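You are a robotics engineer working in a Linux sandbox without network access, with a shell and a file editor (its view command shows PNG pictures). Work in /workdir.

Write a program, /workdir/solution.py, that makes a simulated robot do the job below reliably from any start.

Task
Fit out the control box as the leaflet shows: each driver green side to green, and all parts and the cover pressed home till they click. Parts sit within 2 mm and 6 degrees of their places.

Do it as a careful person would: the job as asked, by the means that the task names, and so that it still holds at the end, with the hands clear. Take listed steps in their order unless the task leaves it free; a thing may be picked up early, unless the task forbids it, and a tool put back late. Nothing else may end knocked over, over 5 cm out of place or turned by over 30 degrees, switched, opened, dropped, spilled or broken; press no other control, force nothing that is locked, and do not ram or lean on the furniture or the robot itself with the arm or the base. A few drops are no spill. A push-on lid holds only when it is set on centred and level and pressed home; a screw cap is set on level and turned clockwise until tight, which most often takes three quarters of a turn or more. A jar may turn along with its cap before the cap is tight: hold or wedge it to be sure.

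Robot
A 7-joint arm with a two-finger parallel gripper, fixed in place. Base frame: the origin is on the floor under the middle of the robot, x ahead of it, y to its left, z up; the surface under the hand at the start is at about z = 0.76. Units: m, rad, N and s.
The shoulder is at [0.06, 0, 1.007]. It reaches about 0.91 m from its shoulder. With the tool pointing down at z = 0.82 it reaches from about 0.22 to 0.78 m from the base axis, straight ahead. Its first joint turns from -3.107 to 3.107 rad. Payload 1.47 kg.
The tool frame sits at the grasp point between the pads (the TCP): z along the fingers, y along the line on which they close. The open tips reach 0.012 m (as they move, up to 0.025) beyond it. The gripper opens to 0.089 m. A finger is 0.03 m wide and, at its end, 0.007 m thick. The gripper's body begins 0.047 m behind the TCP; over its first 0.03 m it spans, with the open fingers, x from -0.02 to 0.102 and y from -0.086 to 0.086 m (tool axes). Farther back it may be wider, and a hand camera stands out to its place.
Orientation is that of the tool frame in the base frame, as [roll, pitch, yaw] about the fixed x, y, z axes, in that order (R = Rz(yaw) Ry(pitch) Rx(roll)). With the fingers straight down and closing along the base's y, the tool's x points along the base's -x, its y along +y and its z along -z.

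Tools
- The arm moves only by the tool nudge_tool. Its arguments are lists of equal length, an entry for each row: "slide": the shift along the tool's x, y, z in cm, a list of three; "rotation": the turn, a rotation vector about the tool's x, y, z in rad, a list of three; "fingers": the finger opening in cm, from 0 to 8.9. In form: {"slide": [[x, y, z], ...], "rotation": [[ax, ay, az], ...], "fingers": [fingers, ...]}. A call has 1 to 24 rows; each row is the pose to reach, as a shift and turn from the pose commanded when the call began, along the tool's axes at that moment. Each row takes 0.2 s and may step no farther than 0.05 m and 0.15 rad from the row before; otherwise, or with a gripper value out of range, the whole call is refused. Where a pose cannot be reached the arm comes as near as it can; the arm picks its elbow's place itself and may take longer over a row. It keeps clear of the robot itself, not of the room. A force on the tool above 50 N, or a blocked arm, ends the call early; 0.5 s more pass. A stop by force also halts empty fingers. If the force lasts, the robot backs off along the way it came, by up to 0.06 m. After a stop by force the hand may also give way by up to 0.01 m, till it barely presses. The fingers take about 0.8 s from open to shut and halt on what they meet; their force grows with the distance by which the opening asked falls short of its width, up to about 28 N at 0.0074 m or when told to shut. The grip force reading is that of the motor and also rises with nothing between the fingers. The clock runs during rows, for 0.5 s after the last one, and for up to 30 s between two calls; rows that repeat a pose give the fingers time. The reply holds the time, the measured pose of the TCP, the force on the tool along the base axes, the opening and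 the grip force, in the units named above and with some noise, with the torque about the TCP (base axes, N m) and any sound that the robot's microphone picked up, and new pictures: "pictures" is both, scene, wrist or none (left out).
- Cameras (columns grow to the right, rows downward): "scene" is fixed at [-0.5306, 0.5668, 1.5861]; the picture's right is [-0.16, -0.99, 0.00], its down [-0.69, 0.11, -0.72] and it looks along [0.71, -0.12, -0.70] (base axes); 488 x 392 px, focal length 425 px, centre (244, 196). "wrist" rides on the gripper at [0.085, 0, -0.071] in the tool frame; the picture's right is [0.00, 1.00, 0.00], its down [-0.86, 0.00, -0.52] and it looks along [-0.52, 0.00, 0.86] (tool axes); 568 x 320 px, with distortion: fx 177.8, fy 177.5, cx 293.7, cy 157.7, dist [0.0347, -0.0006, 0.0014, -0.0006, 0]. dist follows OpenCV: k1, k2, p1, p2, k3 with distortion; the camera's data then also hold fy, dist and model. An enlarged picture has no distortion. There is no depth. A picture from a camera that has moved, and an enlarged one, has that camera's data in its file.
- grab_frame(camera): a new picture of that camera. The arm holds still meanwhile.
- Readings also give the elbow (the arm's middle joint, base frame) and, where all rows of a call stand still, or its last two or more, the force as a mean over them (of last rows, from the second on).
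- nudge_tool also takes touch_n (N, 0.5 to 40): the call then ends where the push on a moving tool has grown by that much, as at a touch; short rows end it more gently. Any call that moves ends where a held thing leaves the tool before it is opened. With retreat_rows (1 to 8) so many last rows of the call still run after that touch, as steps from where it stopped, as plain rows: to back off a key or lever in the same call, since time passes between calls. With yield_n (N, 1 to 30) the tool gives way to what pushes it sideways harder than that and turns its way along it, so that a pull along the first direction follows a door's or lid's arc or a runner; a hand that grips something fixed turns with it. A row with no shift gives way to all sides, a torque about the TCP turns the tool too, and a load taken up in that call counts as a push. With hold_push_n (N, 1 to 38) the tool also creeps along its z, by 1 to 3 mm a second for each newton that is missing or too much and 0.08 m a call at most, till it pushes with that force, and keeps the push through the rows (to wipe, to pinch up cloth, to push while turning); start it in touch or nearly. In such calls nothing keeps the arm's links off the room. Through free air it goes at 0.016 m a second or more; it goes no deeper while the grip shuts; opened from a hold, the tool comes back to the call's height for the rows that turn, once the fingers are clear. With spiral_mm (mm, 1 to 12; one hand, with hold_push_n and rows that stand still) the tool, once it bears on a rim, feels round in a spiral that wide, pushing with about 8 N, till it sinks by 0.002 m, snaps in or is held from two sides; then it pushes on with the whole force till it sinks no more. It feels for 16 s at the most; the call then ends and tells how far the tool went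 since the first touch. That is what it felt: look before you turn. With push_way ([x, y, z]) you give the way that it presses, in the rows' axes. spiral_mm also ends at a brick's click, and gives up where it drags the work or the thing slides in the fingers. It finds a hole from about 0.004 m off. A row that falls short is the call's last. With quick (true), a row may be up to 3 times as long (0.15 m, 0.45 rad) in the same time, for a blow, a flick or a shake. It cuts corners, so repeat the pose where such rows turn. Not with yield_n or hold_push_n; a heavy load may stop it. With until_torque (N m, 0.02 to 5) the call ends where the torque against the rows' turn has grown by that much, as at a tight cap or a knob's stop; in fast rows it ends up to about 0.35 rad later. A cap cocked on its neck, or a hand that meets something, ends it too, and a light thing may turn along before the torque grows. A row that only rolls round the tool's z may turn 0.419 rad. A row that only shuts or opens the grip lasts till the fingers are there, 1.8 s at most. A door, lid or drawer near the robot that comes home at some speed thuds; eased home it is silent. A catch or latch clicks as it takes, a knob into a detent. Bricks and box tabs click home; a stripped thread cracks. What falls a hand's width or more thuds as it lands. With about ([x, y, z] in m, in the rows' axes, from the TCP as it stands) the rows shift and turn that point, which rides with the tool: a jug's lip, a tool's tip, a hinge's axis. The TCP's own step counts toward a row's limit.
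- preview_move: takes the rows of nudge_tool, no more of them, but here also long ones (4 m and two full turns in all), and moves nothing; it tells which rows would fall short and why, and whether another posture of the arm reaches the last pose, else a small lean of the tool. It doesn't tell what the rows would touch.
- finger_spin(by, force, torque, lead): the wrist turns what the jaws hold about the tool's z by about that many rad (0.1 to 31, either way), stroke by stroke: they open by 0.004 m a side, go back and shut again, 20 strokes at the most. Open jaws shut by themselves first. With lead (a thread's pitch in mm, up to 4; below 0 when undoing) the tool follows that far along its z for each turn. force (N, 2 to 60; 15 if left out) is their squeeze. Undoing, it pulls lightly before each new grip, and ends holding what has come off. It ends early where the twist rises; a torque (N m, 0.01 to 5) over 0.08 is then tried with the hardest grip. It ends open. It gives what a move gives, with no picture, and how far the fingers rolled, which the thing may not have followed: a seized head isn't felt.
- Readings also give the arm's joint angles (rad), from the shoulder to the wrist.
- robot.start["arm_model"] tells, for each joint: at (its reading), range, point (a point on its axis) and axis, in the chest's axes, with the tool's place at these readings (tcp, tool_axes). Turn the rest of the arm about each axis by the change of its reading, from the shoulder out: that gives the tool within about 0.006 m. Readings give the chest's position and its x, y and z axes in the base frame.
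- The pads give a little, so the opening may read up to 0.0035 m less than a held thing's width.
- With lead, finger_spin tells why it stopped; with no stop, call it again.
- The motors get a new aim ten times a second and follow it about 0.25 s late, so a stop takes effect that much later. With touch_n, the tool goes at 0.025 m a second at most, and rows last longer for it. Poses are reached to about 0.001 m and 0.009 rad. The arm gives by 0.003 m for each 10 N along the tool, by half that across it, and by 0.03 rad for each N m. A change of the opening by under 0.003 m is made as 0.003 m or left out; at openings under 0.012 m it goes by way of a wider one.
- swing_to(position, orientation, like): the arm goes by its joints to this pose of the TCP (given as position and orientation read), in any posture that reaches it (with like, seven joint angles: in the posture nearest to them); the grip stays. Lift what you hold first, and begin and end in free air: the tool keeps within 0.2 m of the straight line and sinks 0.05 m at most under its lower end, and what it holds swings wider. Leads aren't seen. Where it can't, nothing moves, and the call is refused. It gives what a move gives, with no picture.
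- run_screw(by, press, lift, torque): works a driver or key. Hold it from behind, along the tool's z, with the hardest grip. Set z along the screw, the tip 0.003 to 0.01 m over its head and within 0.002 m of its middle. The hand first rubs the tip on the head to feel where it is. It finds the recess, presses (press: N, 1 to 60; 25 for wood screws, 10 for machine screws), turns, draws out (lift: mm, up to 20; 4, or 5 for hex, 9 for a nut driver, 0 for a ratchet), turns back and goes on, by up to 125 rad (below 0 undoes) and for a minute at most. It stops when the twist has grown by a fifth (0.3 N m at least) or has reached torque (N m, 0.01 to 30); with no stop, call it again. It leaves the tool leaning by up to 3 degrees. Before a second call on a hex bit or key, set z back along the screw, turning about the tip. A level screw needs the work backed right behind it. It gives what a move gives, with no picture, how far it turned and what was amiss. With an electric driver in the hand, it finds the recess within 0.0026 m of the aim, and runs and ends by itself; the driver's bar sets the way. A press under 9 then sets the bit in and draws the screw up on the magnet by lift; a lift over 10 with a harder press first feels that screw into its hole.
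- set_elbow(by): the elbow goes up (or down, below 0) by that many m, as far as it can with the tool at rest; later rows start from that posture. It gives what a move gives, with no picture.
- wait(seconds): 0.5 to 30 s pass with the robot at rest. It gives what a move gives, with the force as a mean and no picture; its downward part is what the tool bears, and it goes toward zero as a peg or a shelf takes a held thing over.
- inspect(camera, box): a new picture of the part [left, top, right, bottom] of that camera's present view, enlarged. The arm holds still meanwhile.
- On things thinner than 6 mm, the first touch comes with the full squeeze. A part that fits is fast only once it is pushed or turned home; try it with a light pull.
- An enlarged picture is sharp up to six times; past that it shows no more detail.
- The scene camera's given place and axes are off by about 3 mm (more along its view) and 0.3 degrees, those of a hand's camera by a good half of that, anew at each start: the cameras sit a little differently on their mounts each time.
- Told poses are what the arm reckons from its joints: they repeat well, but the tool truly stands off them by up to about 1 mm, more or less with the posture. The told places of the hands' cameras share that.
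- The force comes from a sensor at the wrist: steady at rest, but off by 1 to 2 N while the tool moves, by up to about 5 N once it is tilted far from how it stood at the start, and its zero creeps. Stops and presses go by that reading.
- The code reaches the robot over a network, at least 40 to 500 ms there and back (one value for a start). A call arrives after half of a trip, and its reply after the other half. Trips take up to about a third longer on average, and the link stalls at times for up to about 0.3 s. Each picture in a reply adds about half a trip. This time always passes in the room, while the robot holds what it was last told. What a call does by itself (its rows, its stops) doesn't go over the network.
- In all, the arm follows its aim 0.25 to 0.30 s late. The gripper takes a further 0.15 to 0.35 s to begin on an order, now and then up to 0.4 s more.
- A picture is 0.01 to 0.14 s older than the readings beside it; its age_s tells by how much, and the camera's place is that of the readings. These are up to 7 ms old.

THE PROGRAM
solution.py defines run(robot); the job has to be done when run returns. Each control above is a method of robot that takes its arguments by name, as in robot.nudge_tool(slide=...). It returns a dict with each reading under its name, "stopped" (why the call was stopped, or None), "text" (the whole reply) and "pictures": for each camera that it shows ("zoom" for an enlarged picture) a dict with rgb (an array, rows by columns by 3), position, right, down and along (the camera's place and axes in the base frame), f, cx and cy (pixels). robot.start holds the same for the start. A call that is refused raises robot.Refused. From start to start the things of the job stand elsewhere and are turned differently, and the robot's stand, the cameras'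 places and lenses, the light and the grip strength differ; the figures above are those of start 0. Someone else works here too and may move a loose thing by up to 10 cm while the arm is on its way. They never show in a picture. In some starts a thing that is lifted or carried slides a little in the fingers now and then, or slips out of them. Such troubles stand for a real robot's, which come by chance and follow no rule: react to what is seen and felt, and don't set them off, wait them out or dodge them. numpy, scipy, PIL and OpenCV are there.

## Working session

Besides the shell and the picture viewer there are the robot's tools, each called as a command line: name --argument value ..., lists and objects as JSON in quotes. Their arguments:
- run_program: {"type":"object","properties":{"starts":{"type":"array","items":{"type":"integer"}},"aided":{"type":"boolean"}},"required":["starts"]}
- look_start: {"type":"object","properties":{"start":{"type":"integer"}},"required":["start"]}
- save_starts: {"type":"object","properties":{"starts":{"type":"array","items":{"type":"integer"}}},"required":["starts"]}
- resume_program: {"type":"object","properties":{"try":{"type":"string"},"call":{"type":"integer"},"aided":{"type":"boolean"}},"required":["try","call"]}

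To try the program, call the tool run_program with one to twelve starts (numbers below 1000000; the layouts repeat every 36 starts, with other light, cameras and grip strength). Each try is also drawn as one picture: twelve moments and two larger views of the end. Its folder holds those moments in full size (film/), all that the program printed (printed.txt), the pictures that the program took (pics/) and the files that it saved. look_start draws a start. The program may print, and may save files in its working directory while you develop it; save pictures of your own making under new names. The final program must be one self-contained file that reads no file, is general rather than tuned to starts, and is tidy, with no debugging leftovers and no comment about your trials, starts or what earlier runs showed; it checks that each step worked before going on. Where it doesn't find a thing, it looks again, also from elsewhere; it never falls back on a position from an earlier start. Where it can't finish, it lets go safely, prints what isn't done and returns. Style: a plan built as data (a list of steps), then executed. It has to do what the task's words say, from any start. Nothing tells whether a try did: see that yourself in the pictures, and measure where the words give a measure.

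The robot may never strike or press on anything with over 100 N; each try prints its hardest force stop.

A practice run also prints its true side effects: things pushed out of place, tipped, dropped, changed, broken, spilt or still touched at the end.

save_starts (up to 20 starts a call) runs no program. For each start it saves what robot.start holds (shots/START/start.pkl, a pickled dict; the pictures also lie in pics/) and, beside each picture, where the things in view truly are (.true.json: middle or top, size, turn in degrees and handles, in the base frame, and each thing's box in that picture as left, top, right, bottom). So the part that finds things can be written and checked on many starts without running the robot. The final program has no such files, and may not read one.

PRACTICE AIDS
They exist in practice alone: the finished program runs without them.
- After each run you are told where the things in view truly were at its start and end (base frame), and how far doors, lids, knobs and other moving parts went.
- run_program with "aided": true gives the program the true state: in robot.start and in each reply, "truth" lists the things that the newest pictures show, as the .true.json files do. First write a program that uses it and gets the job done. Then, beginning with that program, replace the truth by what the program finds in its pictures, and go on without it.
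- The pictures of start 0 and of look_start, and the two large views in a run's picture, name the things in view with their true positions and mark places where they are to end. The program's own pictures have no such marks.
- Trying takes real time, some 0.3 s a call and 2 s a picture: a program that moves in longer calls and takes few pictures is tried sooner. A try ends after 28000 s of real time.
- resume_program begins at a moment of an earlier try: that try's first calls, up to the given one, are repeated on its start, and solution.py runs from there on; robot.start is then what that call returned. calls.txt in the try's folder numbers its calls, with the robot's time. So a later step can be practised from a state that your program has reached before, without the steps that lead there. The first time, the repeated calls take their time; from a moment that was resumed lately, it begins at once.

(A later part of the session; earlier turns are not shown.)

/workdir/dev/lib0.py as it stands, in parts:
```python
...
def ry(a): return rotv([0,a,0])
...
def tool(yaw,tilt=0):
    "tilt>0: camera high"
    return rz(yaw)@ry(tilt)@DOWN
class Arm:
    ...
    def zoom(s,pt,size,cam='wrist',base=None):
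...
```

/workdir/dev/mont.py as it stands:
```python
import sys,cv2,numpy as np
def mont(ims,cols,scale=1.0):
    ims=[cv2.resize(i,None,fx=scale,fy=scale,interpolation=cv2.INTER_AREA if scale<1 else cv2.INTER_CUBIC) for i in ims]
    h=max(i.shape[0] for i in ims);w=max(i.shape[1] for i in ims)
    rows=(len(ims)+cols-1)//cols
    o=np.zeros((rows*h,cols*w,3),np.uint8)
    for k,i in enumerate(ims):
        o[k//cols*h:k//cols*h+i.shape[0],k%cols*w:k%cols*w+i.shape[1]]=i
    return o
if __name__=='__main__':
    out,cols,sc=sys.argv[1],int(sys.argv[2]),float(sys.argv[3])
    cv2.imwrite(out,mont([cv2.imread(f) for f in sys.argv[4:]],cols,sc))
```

```bash
cd /workdir && P=runs/005_start1/pics; python3 - <<'E'
import glob,sys,cv2,json
sys.path.insert(0,'dev');from mont import mont
Z=sorted(glob.glob('runs/005_start1/pics/*zoom.png'))
im=lambda i:cv2.imread(Z[i])[:,124:444]
cv2.imwrite('dev/m1.png',mont([im(10*v+k) for k in (0,1,3) for v in range(4)],4,1.4))
cv2.imwrite('dev/m2.png',mont([cv2.imread(Z[10*v+k])[:,64:504] for k in (4,5,8) for v in range(4)],4,1.1))
for t in json.load(open('runs/005_start1/truth.json')): print(t['name'],t['centre'],t.get('size'),t.get('yaw'),t.get('foot_top_z'))
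E
```

```text
control box [0.605, 0.101, 0.774] [0.14, 0.105, 0.027] -93.0 [0.76, 0.787]
motor driver [0.691, 0.312, 0.767] [0.015, 0.02, 0.023] -78.0 [0.757, 0.777]
motor driver [0.495, 0.101, 0.767] [0.015, 0.02, 0.023] 134.0 [0.757, 0.777]
motor driver [0.505, 0.243, 0.767] [0.015, 0.02, 0.023] 16.0 [0.757, 0.777]
extruder driver [0.719, 0.209, 0.767] [0.015, 0.02, 0.023] -1.0 [0.757, 0.777]
ten-amp fuse [0.474, 0.002, 0.762] [0.005, 0.019, 0.018] 174.0 [0.759, 0.765]
twenty-amp fuse [0.496, 0.046, 0.762] [0.005, 0.019, 0.018] 161.0 [0.759, 0.765]
bed relay [0.716, 0.266, 0.768] [0.016, 0.022, 0.03] 14.0 [0.76, 0.775]
fan cover [0.577, -0.121, 0.789] [0.14, 0.105, 0.059] 59.0 [0.76, 0.819]
antistatic holder [0.592, 0.29, 0.766] [0.176, 0.1, 0.012] -90.0 [0.76, 0.772]
flux brush [0.715, 0.09, 0.769] [0.12, 0.011, 0.019] -90.0 [0.76, 0.779]
lithium cell [0.748, 0.169, 0.769] [0.065, 0.019, 0.018] -85.0 [0.757, 0.78]
driver board [0.755, 0.29, 0.764] [0.07, 0.05, 0.008] -82.0 [0.76, 0.768]
lithium cell [0.811, 0.159, 0.769] [0.065, 0.019, 0.018] -85.0 [0.756, 0.782]
test cradle clamp [0.8, 0.057, 0.847] None None None
test cradle [0.805, -0.01, 0.776] [0.11, 0.1, 0.032] -90.0 [0.76, 0.792]
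sensor board [0.735, -0.16, 0.764] [0.05, 0.026, 0.008] -85.0 [0.76, 0.768]
tweezers [0.72, -0.285, 0.763] [0.01, 0.11, 0.009] -2.0 [0.757, 0.769]
solder reel [0.762, 0.39, 0.796] [0.07, 0.085, 0.072] -90.0 [0.76, 0.832]
plywood tag [0.845, 0.28, 0.762] [0.08, 0.05, 0.005] -96.0 [0.76, 0.765]
blinker board [0.8, -0.18, 0.764] [0.06, 0.04, 0.008] -102.0 [0.76, 0.768]
spliced lead [0.76, -0.35, 0.764] [0.126, 0.012, 0.008] -80.0 [0.76, 0.768]
black test lead [0.862, 0.051, 0.775] None None None
control box leaflet [0.596, 0.67, 0.893] [0.42, 0.193, 0.265] -89.0 [0.76, 1.025]
soldering station power switch [0.81, 0.446, 0.819] None None None
soldering station heat dial [0.806, 0.484, 0.788] None None None
red banana plug [0.843, -0.03, 0.793] [0.01, 0.01, 0.028] -90.0 [0.779, 0.807]
soldering station [0.874, 0.49, 0.805] [0.125, 0.143, 0.09] -90.0 [0.76, 0.85]
red test lead [0.861, -0.071, 0.775] None None None
black banana plug [0.843, 0.01, 0.793] [0.01, 0.01, 0.028] -90.0 [0.779, 0.807]
heat gun [0.825, -0.485, 0.857] [0.079, 0.18, 0.194] -90.0 [0.76, 0.954]
wire reel [0.865, -0.35, 0.774] [0.052, 0.052, 0.028] -50.0 [0.76, 0.788]
wire reel [0.87, -0.28, 0.774] [0.052, 0.052, 0.028] -90.0 [0.76, 0.788]
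```

View /workdir/dev/m1.png

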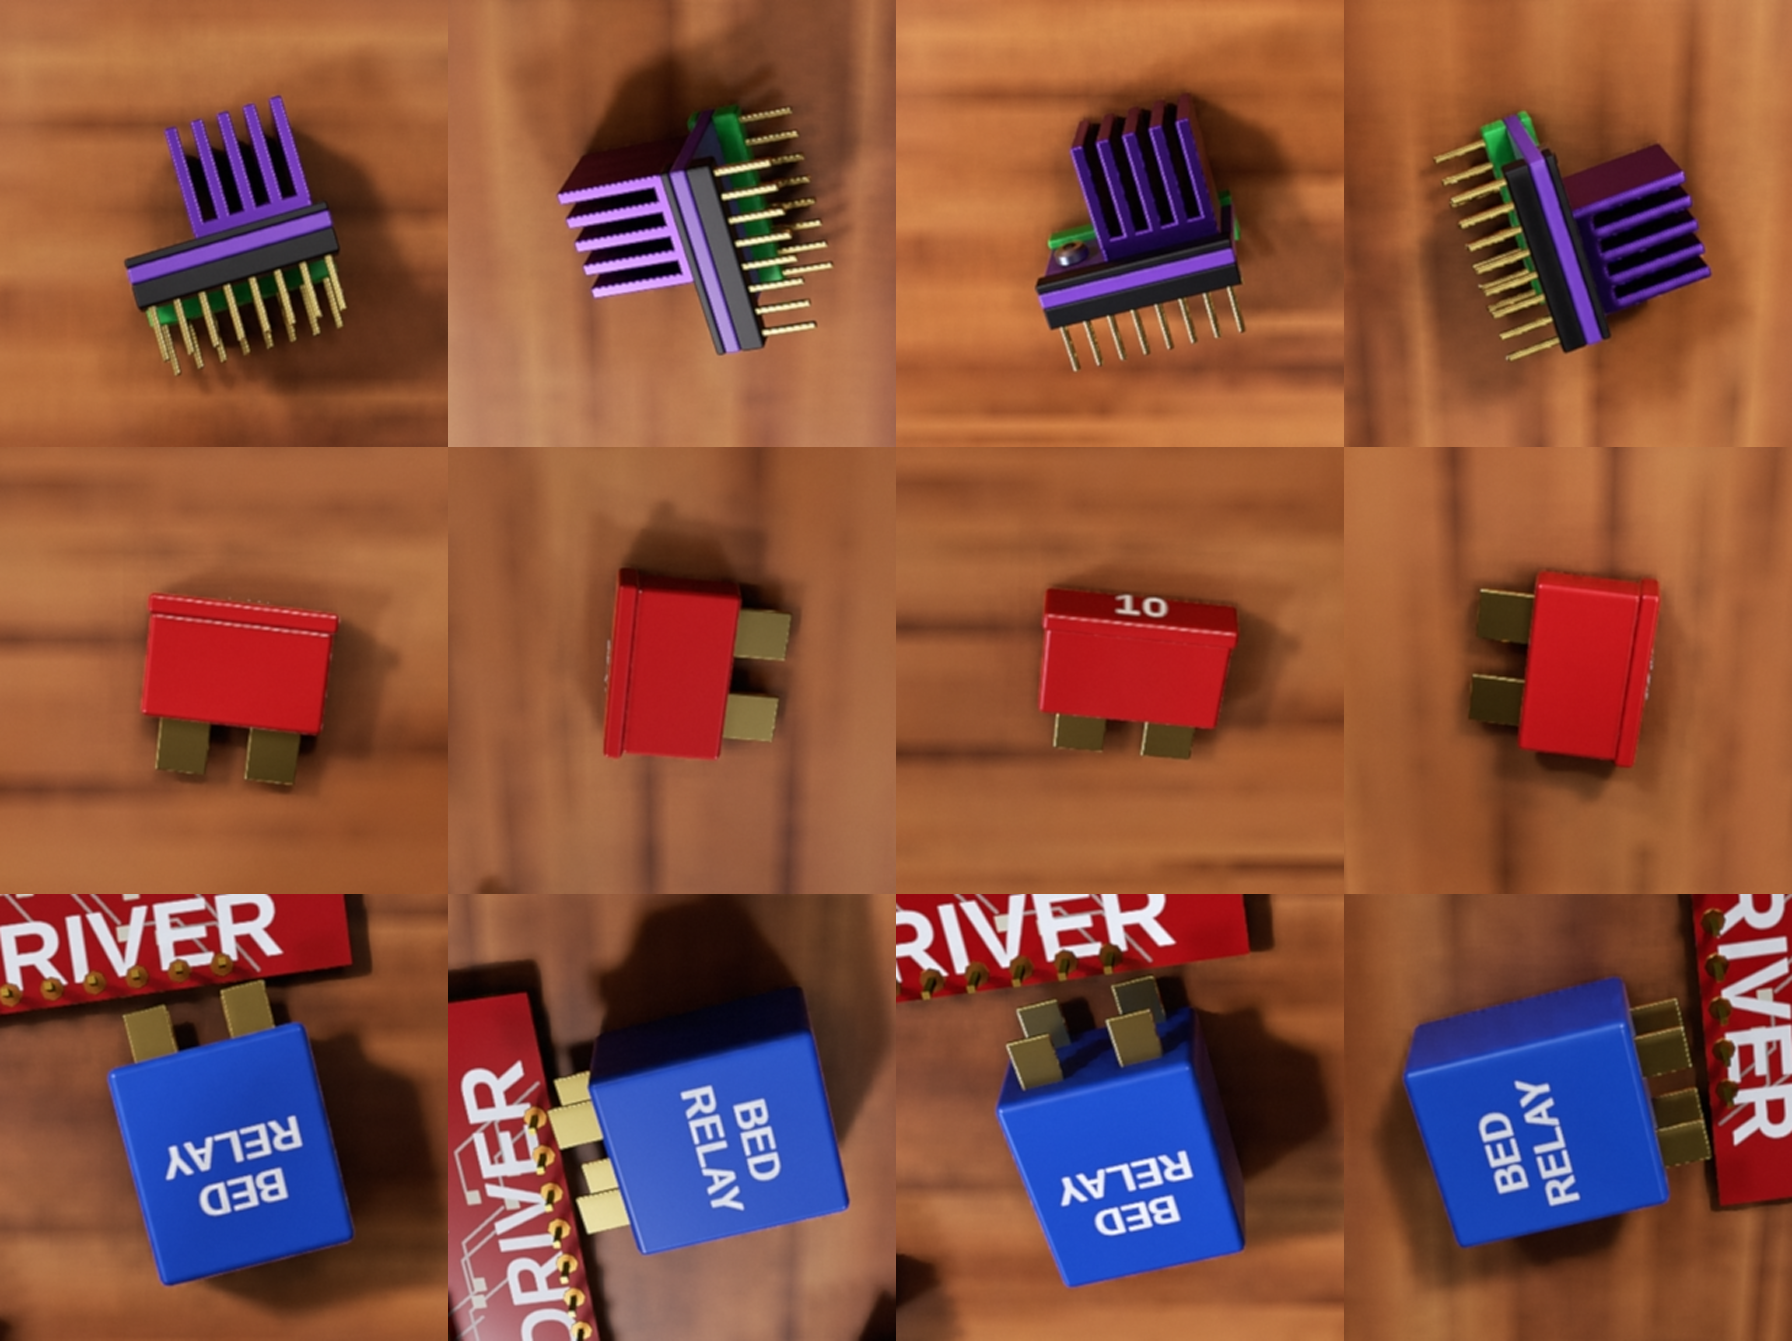

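View /workdir/dev/m2.png

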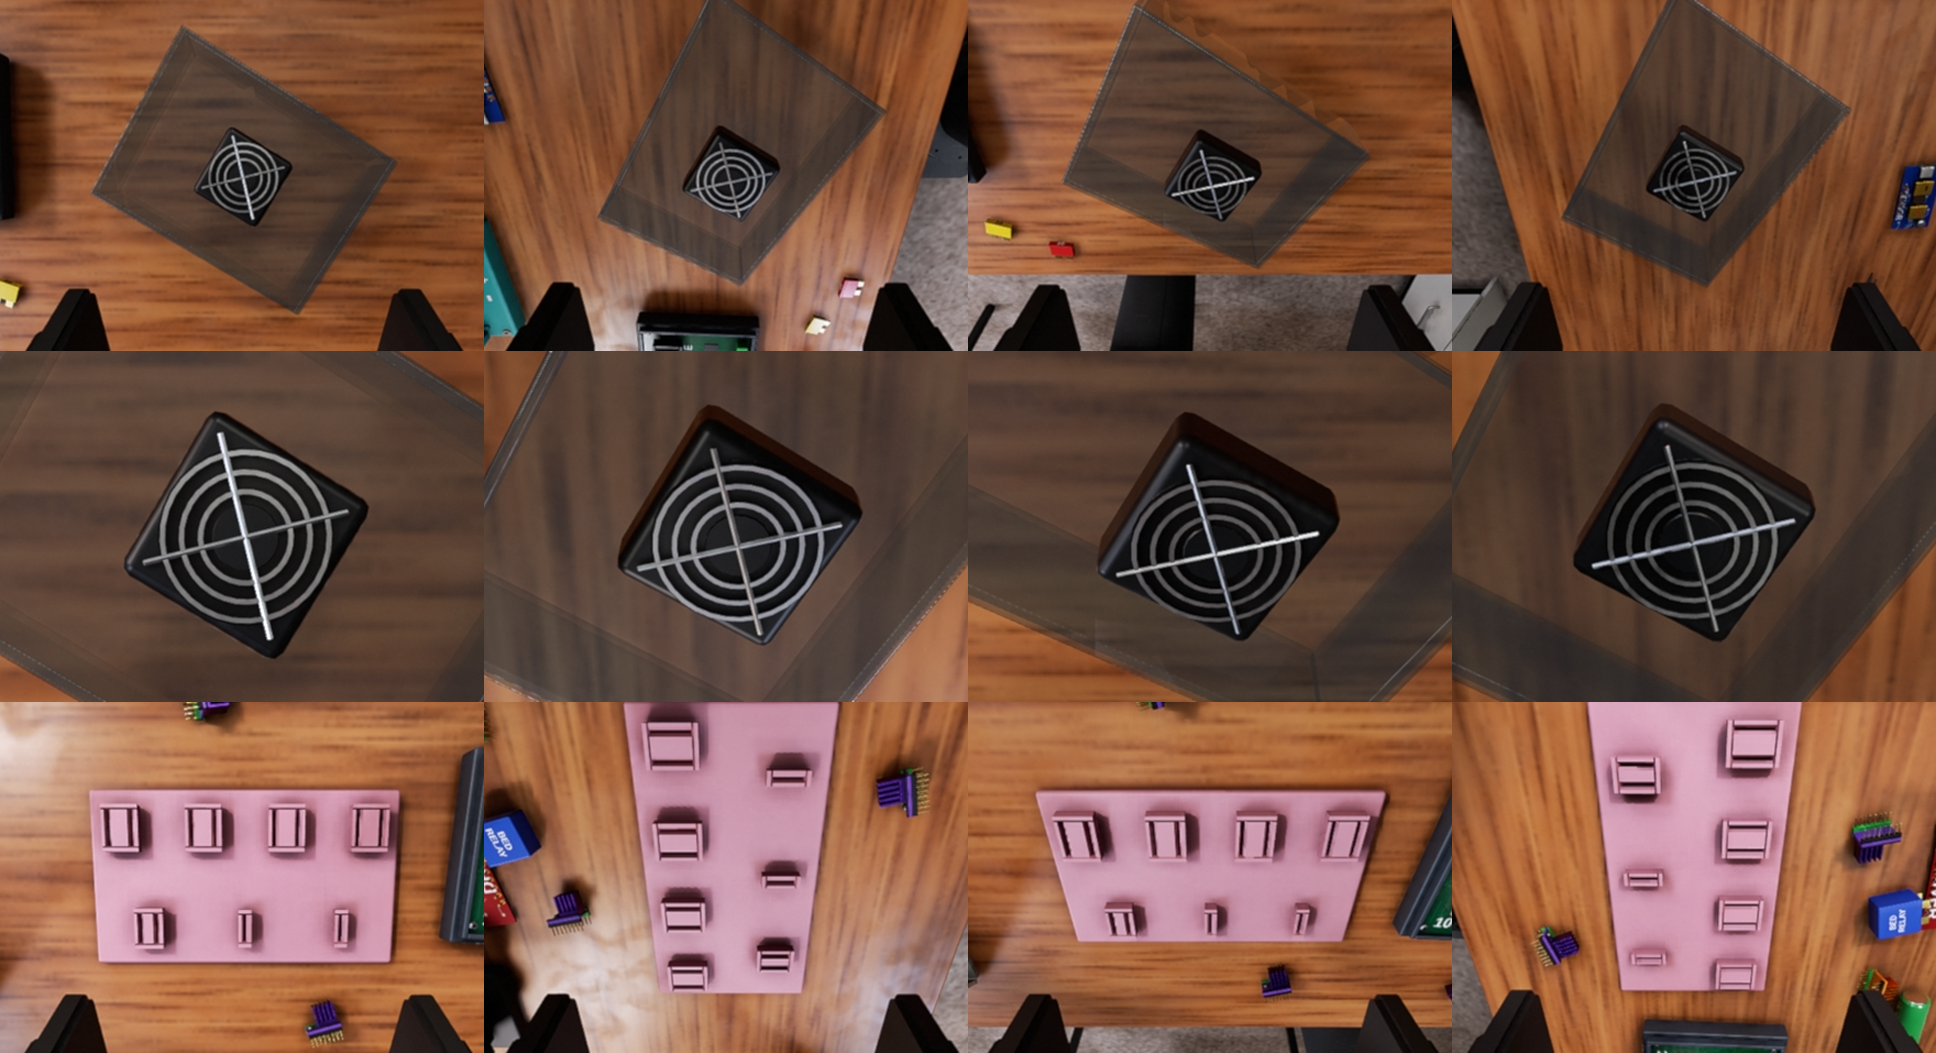

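View /workdir/runs/005_start1/film.png

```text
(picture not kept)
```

```bash
cd /workdir && cat > dev/kin.py <<'E'
import numpy as np
from scipy.spatial.transform import Rotation as Rot
def rotv(v):
    v=np.asarray(v,float); a=np.linalg.norm(v)
    if a<1e-12: return np.eye(3)
    x,y,z=v/a; K=np.array([[0,-z,y],[z,0,-x],[-y,x,0]])
    return np.eye(3)+np.sin(a)*K+(1-np.cos(a))*K@K
class Kin:
    def __init__(s,start):
        m=start['arm_model']; B=np.array(start['chest axes']).T; o=np.array(start['chest position'])
        s.at=np.array(m['at']); s.lo,s.hi=np.array(m['range']).T
        s.pt=np.array(m['point'])@B.T+o; s.ax=np.array(m['axis'])@B.T; s.ax/=np.linalg.norm(s.ax,axis=1)[:,None]
        s.tcp=B@m['tcp']+o; s.R=B@np.array(m['tool_axes']).T
    def fk(s,q):
        R=np.eye(3); t=np.zeros(3); P=[];A=[]
        for p,a,d in zip(s.pt,s.ax,q-s.at):
            P.append(R@p+t);A.append(R@a)
            Q=rotv(a*d); t=t+R@(p-Q@p); R=R@Q
        return R@s.tcp+t,R@s.R,np.array(P),np.array(A)
    def ik(s,p,R,q,it=60):
        q=np.array(q,float)
        for _ in range(it):
            x,X,P,A=s.fk(q)
            e=np.r_[p-x,0.25*Rot.from_matrix(R@X.T).as_rotvec()]
            if np.linalg.norm(e)<2e-4: return q
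            J=np.r_[np.cross(A,x-P).T,0.25*A.T]
            d=J.T@np.linalg.solve(J@J.T+1e-4*np.eye(6),e)
            q=np.clip(q+d*min(1,0.4/np.abs(d).max()),s.lo+0.03,s.hi-0.03)
        return None
E
cat > dev/k1.py <<'E'
import sys,pickle; sys.path.insert(0,'dev')
from kin import *
from lib0 import tool
st=pickle.load(open('shots/1/start.pkl','rb')); K=Kin(st)
print(K.fk(np.array([-0.038, 0.147, 0.579, 2.466, -0.965, 0.337, 1.408]))[0])
print(K.fk(np.zeros(7))[2])
rng=np.random.default_rng(0)
for x in (0.44,0.53,0.63):
  for y,head in ((0,0),(-0.2,0.5),(0.2,0.5),(0.0,0.8),(0.3,0),(0.3,-0.4)):
    R=tool(np.pi+head,np.radians(80)); p=np.array([x,y,0.775])-R[:,2]*0.0245
    sol=[]
    for k in range(40):
        q=K.ik(p,R,rng.uniform(K.lo,K.hi)*0.8)
        if q is not None:
            P=K.fk(q)[2]; sol.append((min(q-K.lo).clip(0,.4)+min(K.hi-q).clip(0,.4)+min(P[3,2],1.1)+P[5,2],q,P))
    sol.sort(key=lambda a:-a[0])
    print(x,y,head,len(sol), *([sol[0][1].round(2),'elbow',sol[0][2][3].round(2),'wrist',sol[0][2][5].round(2)] if sol else []))
for t in (0,0.2,0.4,0.6,0.8):
    r=0.7
    q=np.array([0,1,0,1,0,1,0.])
    while True:
        R=tool(np.pi,t); q2=K.ik(np.array([r,0,0.762])-R[:,2]*0.0245,R,q,200)
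        if q2 is None: break
        q=q2; r+=0.005
    print('tilt',t,'reach',r,q.round(2))
E
python3 dev/k1.py
```

```text
[0.4557 0.2431 0.8175]
[[ 0.06   -0.      1.0069]
 [ 0.06   -0.      1.0069]
 [ 0.06    0.      1.2999]
 [ 0.1125  0.      1.2999]
 [ 0.035  -0.      1.6425]
 [ 0.035  -0.      1.6425]
 [-0.0409 -0.      1.7395]]
0.44 0 0 13 [ 1.83  1.18 -0.73  2.93 -2.3   1.12 -2.09] elbow [0.02 0.28 1.08] wrist [0.18 0.07 0.86]
0.44 -0.2 0.5 26 [ 0.73 -1.42 -2.07  2.49  0.19  0.44 -2.19] elbow [-0.13 -0.23  1.03] wrist [ 0.18 -0.27  0.87]
0.44 0.2 0.5 10 [-1.14  1.13  0.85  2.83  2.5   1.18  2.18] elbow [ 0.21 -0.24  1.1 ] wrist [0.24 0.02 0.87]
0.44 0.0 0.8 18 [-2.21  1.45  0.99  2.75  0.1   0.25 -2.23] elbow [-0.08 -0.26  1.01] wrist [ 0.22 -0.14  0.87]
0.44 0.3 0 21 [-1.14 -1.3   2.54  2.26  1.55 -0.79  0.33] elbow [-0.04  0.28  1.04] wrist [0.16 0.28 0.75]
0.44 0.3 -0.4 17 [-0.95 -1.15  2.15  2.22 -0.75  0.7   2.52] elbow [-0.07  0.25  1.1 ] wrist [0.19 0.36 0.88]
0.53 0 0 10 [ 1.47  1.1  -0.91  2.74 -2.65  1.22 -2.24] elbow [0.13 0.27 1.11] wrist [0.27 0.06 0.87]
0.53 -0.2 0.5 21 [ 1.12 -1.34 -2.02  2.29  0.75  0.4  -2.53] elbow [-0.02 -0.28  1.05] wrist [ 0.28 -0.28  0.88]
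0.53 0.2 0.5 9 [-0.8   0.85  0.84  2.61  2.69  1.17  2.55] elbow [ 0.26 -0.15  1.17] wrist [0.33 0.04 0.88]
0.53 0.0 0.8 24 [ 0.58  1.12 -1.03  2.48  2.33  2.16 -2.65] elbow [0.32 0.11 1.11] wrist [ 0.33 -0.16  0.89]
0.53 0.3 0 28 [-0.16  1.09  0.97  2.4  -2.7   1.84  2.44] elbow [ 0.34 -0.    1.12] wrist [0.27 0.25 0.88]
0.53 0.3 -0.4 23 [ 0.31  1.    0.8   2.04 -2.06  1.89  2.64] elbow [0.3  0.12 1.13] wrist [0.28 0.37 0.89]
0.63 0 0 16 [ 1.48  1.54 -1.07  2.4  -2.74  0.95 -1.89] elbow [0.13 0.29 0.99] wrist [0.37 0.07 0.85]
0.63 -0.2 0.5 25 [ 0.21  1.27 -1.04  2.05  2.53  1.99 -2.36] elbow [0.35 0.02 1.07] wrist [ 0.38 -0.28  0.88]
0.63 0.2 0.5 15 [-0.71  0.94  0.84  2.28  2.69  0.95  2.61] elbow [ 0.28 -0.14  1.15] wrist [0.42 0.04 0.89]
0.63 0.0 0.8 20 [-2.59 -1.17  2.15  2.19  2.46  1.98 -2.47] elbow [0.32 0.11 1.1 ] wrist [ 0.42 -0.15  0.88]
0.63 0.3 0 23 [ 1.08  1.2  -0.29  1.84  0.97 -1.11  0.06] elbow [0.21 0.25 1.07] wrist [0.35 0.3  0.75]
0.63 0.3 -0.4 22 [ 0.82  0.87  0.04  1.78 -1.79  1.29  2.65] elbow [0.24 0.19 1.15] wrist [0.38 0.37 0.89]
tilt 0 reach 0.785 [ 0.    1.22  0.    0.64 -0.    1.28  0.  ]
tilt 0.2 reach 0.8400000000000001 [ 0.    1.29  0.    0.57 -0.    1.08  0.  ]
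tilt 0.4 reach 0.8850000000000001 [ 0.    1.31  0.    0.63 -0.    0.81  0.  ]
tilt 0.6 reach 0.9250000000000002 [ 0.    1.41 -0.    0.54 -0.    0.58  0.  ]
tilt 0.8 reach 0.9500000000000002 [ 0.    1.48 -0.    0.56  0.    0.3   0.  ]
```

```bash
cd /workdir
cat > dev/fit0.py <<'E'
import numpy as np, cv2, json, glob, sys
sys.path.insert(0,'/workdir/dev')
from scipy.optimize import least_squares
from scipy.spatial.transform import Rotation as Rot
from kin import rotv
from mont import mont
np.set_printoptions(precision=3,suppress=True,linewidth=170)
def load(f):
    d=json.load(open(f.replace('.png','.json')))
    return dict(rgb=cv2.imread(f)[...,::-1],C=np.array(d['position'])*1000,A=np.array([d['right'],d['down'],d['along']]),f=d['f'],c=np.array([d['cx'],d['cy']]))
def cast(lo,hi,o,d):
    inv=1/np.where(np.abs(d)<1e-9,1e-9,d)[:,None]
    a,b=(lo-o)*inv,(hi-o)*inv
    near=np.minimum(a,b); t=near.max(2)
    t[t>np.maximum(a,b).min(2)]=np.inf
    i=t.argmin(1); k=np.arange(len(d))
    t=t[k,i]
    return t,np.where(np.isfinite(t),i,-1),near[k,i].argmax(1)
def samples(lo,hi,step):
    I,F,AX=[],[],[]
    for i,(l,h) in enumerate(zip(lo,hi)):
        for ax in range(3):
            n=int((h-l)[ax]/step)
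            if n<1: continue
            n=min(n,30)
            for a in (0,1):
                for b in (0,1):
                    for s in (np.arange(n)+1)/(n+1):
                        f=np.zeros(3); f[ax]=s; f[(ax+1)%3]=a; f[(ax+2)%3]=b
                        I.append(i);F.append(f);AX.append(ax)
    return np.array(I),np.array(F),np.array(AX)
def cam(v,x):
    return v['C']+v['A'].T@x[:3], rotv(x[3:6]/200)@v['A']
def proj(v,x,P):
    C,A=cam(v,x); q=(P-C)@A.T
    return q[:,:2]/q[:,2:]*v['f']+v['c']-0.5, q[:,2]
def samp(img,uv):
    sh=uv.shape[:-1]; u=uv.reshape(-1,sh[-1],2).astype(np.float32)
    return cv2.remap(img,u[...,0],u[...,1],cv2.INTER_LINEAR,borderMode=cv2.BORDER_REPLICATE).reshape(*sh,-1)
def match(v,x,boxes,R,t,S,rng):
    lo,hi,lab=boxes; I,F,AX=S
    P=lo[I]+F*(hi-lo)[I]; C,A=cam(v,x); o=R.T@(C-t)
    T=np.eye(3)[AX]; D=P-o; N=np.cross(T,D); sn=np.linalg.norm(N,axis=1)/np.linalg.norm(D,axis=1); N/=np.linalg.norm(N,axis=1)[:,None]
    ok=(cast(lo,hi,o,D)[0]>1-3e-4)&(sn>0.3)
    ta,ia,aa=cast(lo,hi,o,D-0.2*N); tb,ib,ab=cast(lo,hi,o,D+0.2*N)
    la=np.where(ia<0,-1,lab[ia]); lb=np.where(ib<0,-1,lab[ib])
    ok&=(la!=lb)|((aa!=ab)&(la>=0))
    uv,z=proj(v,x,P@R.T+t); n=proj(v,x,(P+N*0.1)@R.T+t)[0]-uv; tt=proj(v,x,(P+T*0.1)@R.T+t)[0]-uv
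    tt/=np.linalg.norm(tt,axis=1)[:,None]; n-=tt*(n*tt).sum(1)[:,None]; n/=np.linalg.norm(n,axis=1)[:,None]
    H,W=v['rgb'].shape[:2]; ok&=(uv>4).all(1)&(uv[:,0]<W-5)&(uv[:,1]<H-5)
    k=np.where(ok)[0]; uv,n,tt,z=uv[k],n[k],tt[k],z[k]
    if len(k)==0: return None
    img=cv2.GaussianBlur(np.sqrt(v['rgb'].astype(np.float32)/255),(0,0),0.7)
    px=v['f']/np.median(z); m=max(3,int(rng*px*2)); s=np.arange(-m-1,m+2)*0.5
    pr=sum(samp(img,uv[:,None]+s[None,:,None]*n[:,None]+o_*tt[:,None]) for o_ in (-2,0,2))/3
    g=np.linalg.norm(pr[:,2:]-pr[:,:-2],axis=2); s=s[1:-1]
    j=(g*np.exp(-0.5*(s/(rng*px*0.7))**2))[:,1:-1].argmax(1)+1; r=np.arange(len(k))
    a,b,c=g[r,j-1],g[r,j],g[r,j+1]; pk=(b>=a-0.003)&(b>=c-0.003)&(b>0.012)
    off=s[j]+0.5*np.clip(0.5*(a-c)/np.minimum(a-2*b+c,-1e-6),-1,1)
    w=pk*np.minimum(1,b/0.05)*np.where(la[k]==lb[k],0.3,1)
    return dict(k=k,uv=uv+off[:,None]*n,n=n/px,w=w,uv0=uv)
def build(fn,d):
    B=fn(**d); return np.array([b[0:6:2] for b in B],float),np.array([b[1:6:2] for b in B],float),np.array([b[6] for b in B])
def fit(objs,x,free_cam=True,ranges=(2.5,1.5,1,0.7,0.5,0.4),verbose=True):
    for rng in ranges:
        M=[]
        for o in objs:
            B=build(o['fn'],o['d']); o['S']=samples(B[0],B[1],o.get('step',1.2))
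            o['M']=[match(v,x,B,o['R'],o['t'],o['S'],rng) for v in o['V']]
        def unpack(p):
            xx=x+p[:6]*free_cam; i=6; out=[]
            for o in objs:
                q=p[i:i+6]*o.get('dof',np.ones(6)); i+=6
                d=dict(o['d'])
                for n in o['free']: d[n]+=p[i]; i+=1
                out.append((rotv(q[3:]/20)@o['R'],o['t']+q[:3],d))
            return xx,out
        def res(p):
            xx,out=unpack(p); r=[p*0.05]
            for o,(R,t,d) in zip(objs,out):
                lo,hi,_=build(o['fn'],d); I,F,_=o['S']; P=(lo[I]+F*(hi-lo)[I])@R.T+t
                for v,m in zip(o['V'],o['M']):
                    if m: r.append(((proj(v,xx,P[m['k']])[0]-m['uv'])*m['n']).sum(1)*np.sqrt(m['w']))
            return np.concatenate(r)
        s=least_squares(res,np.zeros(6+sum(6+len(o['free']) for o in objs)),loss='cauchy',f_scale=rng/3,max_nfev=15)
        x,out=unpack(s.x)
        for o,(R,t,d) in zip(objs,out): o.update(R=R,t=t,d=d)
        if verbose: print(rng,'med',np.median(np.abs(s.fun[s.fun!=0])).round(3),x)
    return x
def draw(o,x,sc=2,crop=None):
    ims=[]; B=build(o['fn'],o['d']); S=samples(B[0],B[1],o.get('step',1.2)/2)
    for v in o['V']:
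        m=match(v,x,B,o['R'],o['t'],S,0.5); im=cv2.resize(v['rgb'][...,::-1],None,fx=sc,fy=sc,interpolation=cv2.INTER_CUBIC)
        if m:
            for p in m['uv0']: cv2.circle(im,tuple(np.round(((p+0.5)*sc-0.5)*4).astype(int)),4,(0,255,255),-1,cv2.LINE_AA,2)
        ims.append(im if crop is None else im[int(crop[1]*sc):int(crop[3]*sc),int(crop[0]*sc):int(crop[2]*sc)])
    return ims
def lying(c,udir,tilt):
    u=np.array([np.cos(udir)*np.sin(tilt),np.sin(udir)*np.sin(tilt),np.cos(tilt)]); y=np.cross(u,[0,0,1]); y/=np.linalg.norm(y)
    return np.array([np.cross(y,u),y,u]).T
def driver(w=7.6,l=10.15,hh=2.5,pcb=4.1,st=4.9,hw=2.5,sx=4.5,y0=-8.5,y1=4,top=16.5,base=6,fin=1.2,pin=6,px=6.35,pp=2.54):
    B=[(-w,-w+hw,-l,l,0,hh,1),(w-hw,w,-l,l,0,hh,2),(-w,w,-l,l,hh,pcb,0),(-w,-w+hw,-l,l,pcb,st,1),(w-hw,w,-l,l,pcb,st,2),(-sx,sx,y0,y1,pcb,base,0)]
    B+=[(-sx,sx,y,y+fin,base,top,0) for y in np.linspace(y0,y1-fin,5)]
    B+=[(s*px-.32,s*px+.32,y-.32,y+.32,-pin,0,3) for s in (-1,1) for y in (np.arange(8)-3.5)*pp]
    return B
def fuse(w=2,l=9.3,h=10.5,w2=2.55,l2=9.55,top=12.3,pin=6,b0=2,b1=7.2):
    return [(-w,w,-l,l,0,h,0),(-w2,w2,-l2,l2,h,top,0),(-.3,.3,b0,b1,-pin,0,3),(-.3,.3,-b1,-b0,-pin,0,3)]
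def relay(w=7.75,l=11,h=24,pin=6,b0=3,b1=8,px=4):
    return [(-w,w,-l,l,0,h,0)]+[(s*px-.4,s*px+.4,*sorted((k*b0,k*b1)),-pin,0,3) for s in (-1,1) for k in (-1,1)]
def box(L=70,W=52.5,h=14,l=67.5,w=50,rim=19,th=2,pcb=16,top=27,dx=29,x0=0,dy=29,sw=10,sl=12,f1=-46,f2=-20,fy=-17,fw=4,fl=10,rx=11,rw=8,rl=11):
    B=[(-L,L,-W,W,0,h,0),(-l,l,-w,-w+th,h,rim,0),(-l,l,w-th,w,h,rim,0),(-l,-l+th,-w,w,h,rim,0),(l-th,l,-w,w,h,rim,0),(-l+th,l-th,-w+th,w-th,h,pcb,1)]
    for k in range(4):
        x=x0+(k-1.5)*dx; B+=[(x-sw,x,dy-sl,dy+sl,pcb,top,2),(x,x+sw,dy-sl,dy+sl,pcb,top,3)]
    B+=[(x-a,x+a,fy-b,fy+b,pcb,top,4) for x,a,b in ((f1,fw,fl),(f2,fw,fl),(rx,rw,rl))]
    return B
def cover(L=70,W=52.5,h=47,f=20,top=58,fx=0,fy=0):
    return [(-L,L,-W,W,0,h,0),(fx-f,fx+f,fy-f,fy+f,h,top,1)]
import inspect
def defaults(fn): return {k:float(p.default) for k,p in inspect.signature(fn).parameters.items()}
E
cat > dev/f1.py <<'E'
from fit0 import *
Z=sorted(glob.glob('runs/005_start1/pics/*zoom.png'))
V=lambda *ks:[load(Z[10*v+k]) for k in ks for v in range(4)]
rz=lambda a:rotv([0,0,np.radians(a)])
b=dict(fn=box,d=defaults(box),V=V(6,7),R=rz(-93),t=np.array([605,101,760.]),free=[],step=2.5,dof=np.array([1,1,1,0,0,1]))
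c=dict(fn=cover,d=defaults(cover),V=V(4,5),R=rz(59),t=np.array([577,-121,760.]),free=[],step=2.5,dof=np.array([1,1,1,0,0,1]))
x=fit([b,c],np.zeros(6),ranges=(4,3))
b['free']=[k for k in b['d'] if k not in('L','W')]; c['free']=['h','f','top']
x=fit([b,c],x,ranges=(3,2.5,2,1.5,1,0.7))
for o in (b,c): print(o['t'],{k:round(float(v),2) for k,v in o['d'].items()})
cv2.imwrite('dev/m1.png',mont(draw(b,x,1.7)[:6],2))
import pickle; pickle.dump((x,b['d'],b['R'],b['t']),open('dev/f1.pkl','wb'))
E
time python3 dev/f1.py
```

```text
4 med 0.679 [-0.147 -1.278 -1.777  0.734  0.445  1.112]
3 med 0.493 [-1.593 -1.656 -2.994  1.302 -0.945  2.808]
3 med 0.251 [-1.989 -0.438 -3.224  0.163 -1.02   1.758]
2.5 med 0.195 [-2.37  -0.324 -2.909 -0.059 -1.318  1.678]
2 med 0.177 [-2.275 -0.503 -2.781  0.055 -1.152  1.302]
1.5 med 0.157 [-2.208 -0.322 -2.639 -0.142 -1.053  1.112]
1 med 0.12 [-2.075 -0.257 -2.422 -0.249 -0.867  0.75 ]
0.7 med 0.085 [-1.843 -0.289 -2.228 -0.235 -0.611  0.56 ]
[604.212 101.61  761.029] {'L': 70.0, 'W': 52.5, 'h': 11.77, 'l': 65.86, 'w': 48.15, 'rim': 16.26, 'th': 0.96, 'pcb': 16.15, 'top': 24.2, 'dx': 30.09, 'x0': 0.11, 'dy': 26.41, 'sw': 10.2, 'sl': 11.25, 'f1': -45.06, 'f2': -17.0, 'fy': -19.88, 'fw': 3.88, 'fl': 9.6, 'rx': 11.74, 'rw': 7.39, 'rl': 10.2}
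[ 575.608 -121.468  759.251] {'L': 70.0, 'W': 52.5, 'h': 41.64, 'f': 19.49, 'top': 54.68, 'fx': 0.0, 'fy': 0.0}
real	0m5.283s
user	0m7.117s
sys	0m0.373s
```

View /workdir/dev/m1.png

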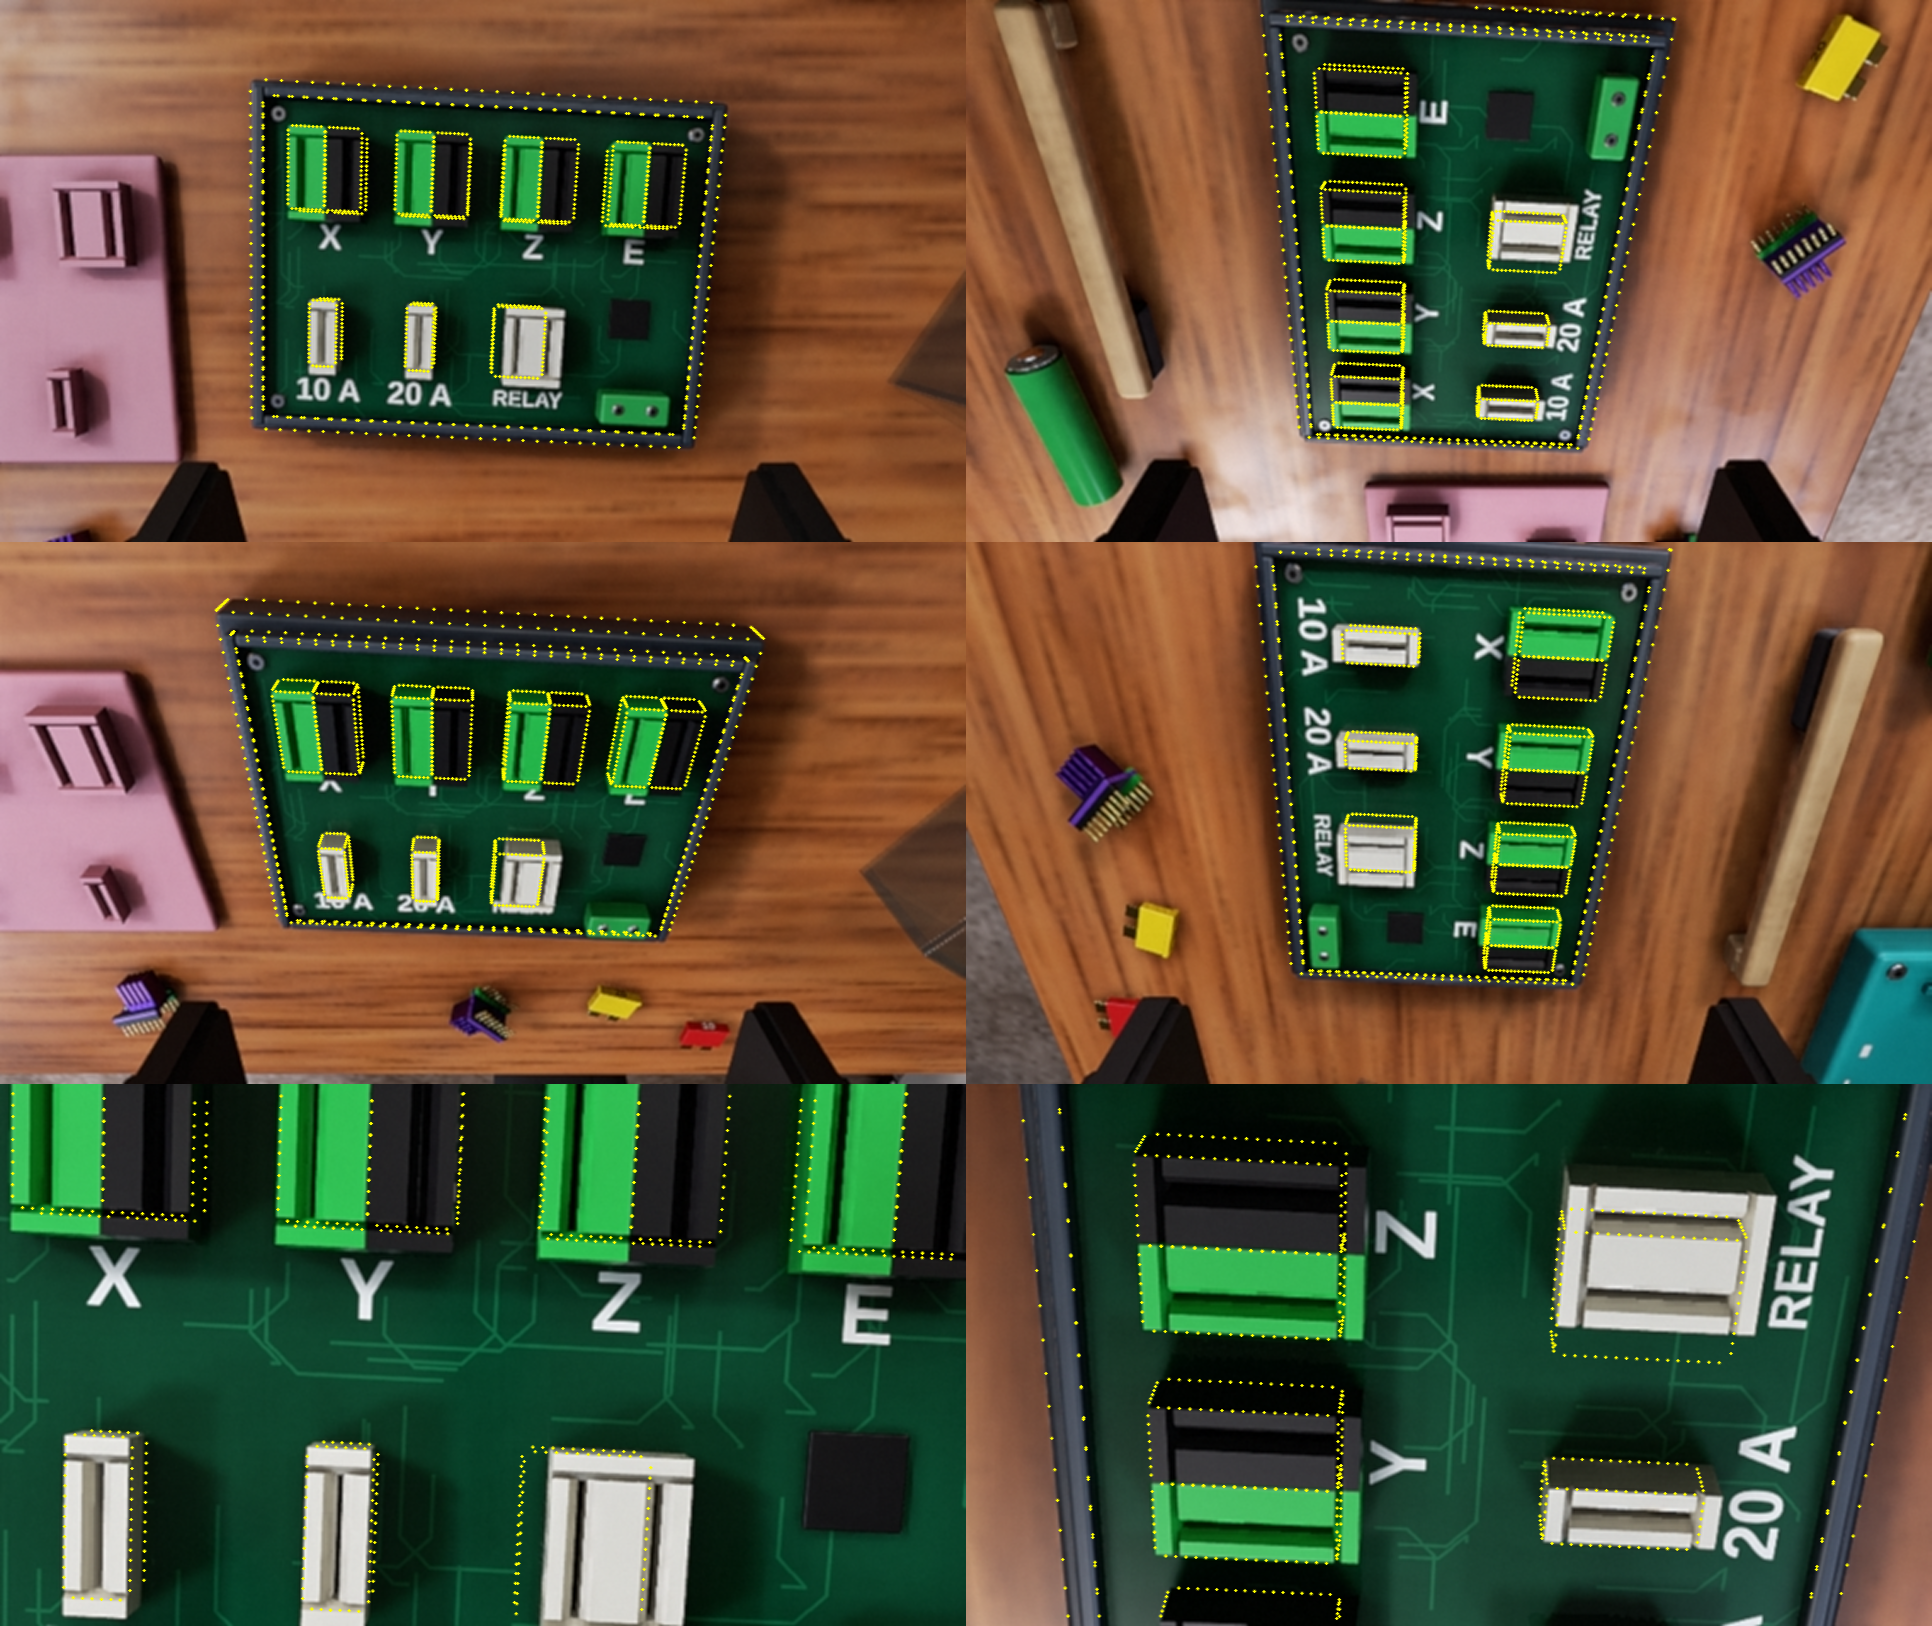

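```bash
cd /workdir && cat > dev/f1.py <<'E'
from fit0 import *
Z=sorted(glob.glob('runs/005_start1/pics/*zoom.png'))
V=lambda *ks:[load(Z[10*v+k]) for k in ks for v in range(4)]
rz=lambda a:rotv([0,0,np.radians(a)])
b=dict(fn=box,d=defaults(box),V=V(6,7),R=rz(-93),t=np.array([604.5,101,760.]),free=[],step=2.5,dof=np.array([1,1,0,0,0,1]))
b['d'].update(h=12,l=67,w=49.5,rim=19,pcb=15,dx=30,dy=25,sl=12.8,sw=10,f1=-45,f2=-17,fy=-21,fl=11,fw=4,rx=16,rw=8.5,rl=12,top=27)
c=dict(fn=cover,d=defaults(cover),V=V(4,5),R=rz(59),t=np.array([577,-121,760.]),free=[],step=2.5,dof=np.array([1,1,0,0,0,1]))
c['d'].update(h=44,top=57)
def L(fn,c,ud,tilt,zc,k):
    R=lying(c,np.radians(ud),np.radians(tilt))
    return dict(fn=fn,d=defaults(fn),V=V(k),R=R,t=np.array(c)-R[:,2]*zc,free=[],step=1.0)
d=L(driver,[505,243,767],16,102,5.5,0); f=L(fuse,[474,2,762.3],-6,87,3,1); f2=L(fuse,[496,46,762.3],-19,87,3,2); r=L(relay,[716,266,767.8],194,90,9,3)
O=[b,c,d,f,f2,r]
x=np.array([-1,-0.3,-1.5,0,0,0.])
x=fit(O,x,ranges=(3,2.5,2,1.5))
b['free']=[k for k in b['d'] if k not in('L','W','th')]; c['free']=['h','f','top']
for o in O[2:]: o['free']=[k for k in o['d'] if k not in ()]
x=fit(O,x,ranges=(1.5,1.5,1,1,0.7,0.5,0.4,0.4))
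for o in O: print(o['t'],'tilt',np.degrees(np.arccos(o['R'][2,2])).round(1),o['R'][2,1].round(3),{k:round(float(v),2) for k,v in o['d'].items()})
cv2.imwrite('dev/m1.png',mont(draw(b,x,1.5)[2:]+draw(c,x,1.5)[::4],2))
cv2.imwrite('dev/m2.png',mont(sum([draw(o,x,2,(160,50,400,280)) for o in (d,f,r)],[]),4))
E
time python3 dev/f1.py | tail -7
```

```text
0.4 med 0.051 [-0.956 -0.148 -3.027 -0.217  0.286  0.348]
[604.181 101.654 760.   ] tilt 0.0 0.0 {'L': 70.0, 'W': 52.5, 'h': 13.64, 'l': 67.16, 'w': 49.39, 'rim': 17.24, 'th': 2.0, 'pcb': 17.12, 'top': 25.38, 'dx': 30.21, 'x0': 0.14, 'dy': 25.19, 'sw': 10.19, 'sl': 12.61, 'f1': -45.27, 'f2': -17.01, 'fy': -21.18, 'fw': 3.82, 'fl': 10.73, 'rx': 16.17, 'rw': 8.33, 'rl': 11.51}
[ 575.684 -121.289  760.   ] tilt 0.0 0.0 {'L': 70.0, 'W': 52.5, 'h': 41.45, 'f': 19.58, 'top': 55.29, 'fx': 0.0, 'fy': 0.0}
[498.551 242.055 766.89 ] tilt 102.3 -0.002 {'w': 7.14, 'l': 10.19, 'hh': 2.57, 'pcb': 4.1, 'st': 4.11, 'hw': 0.21, 'sx': 4.34, 'y0': -7.06, 'y1': 5.06, 'top': 16.69, 'base': 5.78, 'fin': 1.41, 'pin': 40.48, 'px': 6.36, 'pp': 2.56}
[469.322   2.401 760.613] tilt 87.4 -0.006 {'w': 1.99, 'l': 9.08, 'h': 10.56, 'w2': 2.17, 'l2': 9.5, 'top': 12.29, 'pin': 5.51, 'b0': 2.11, 'b1': 7.28}
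[491.504  47.356 760.457] tilt 87.9 -0.008 {'w': 1.63, 'l': 9.32, 'h': 10.45, 'w2': 2.43, 'l2': 9.55, 'top': 12.42, 'pin': 5.41, 'b0': 2.14, 'b1': 7.18}
[723.989 269.167 766.059] tilt 90.2 -0.005 {'w': 7.44, 'l': 11.2, 'h': 24.86, 'pin': 5.5, 'b0': 3.19, 'b1': 8.13, 'px': 4.47}
real	0m26.131s
user	0m38.767s
sys	0m0.444s
```

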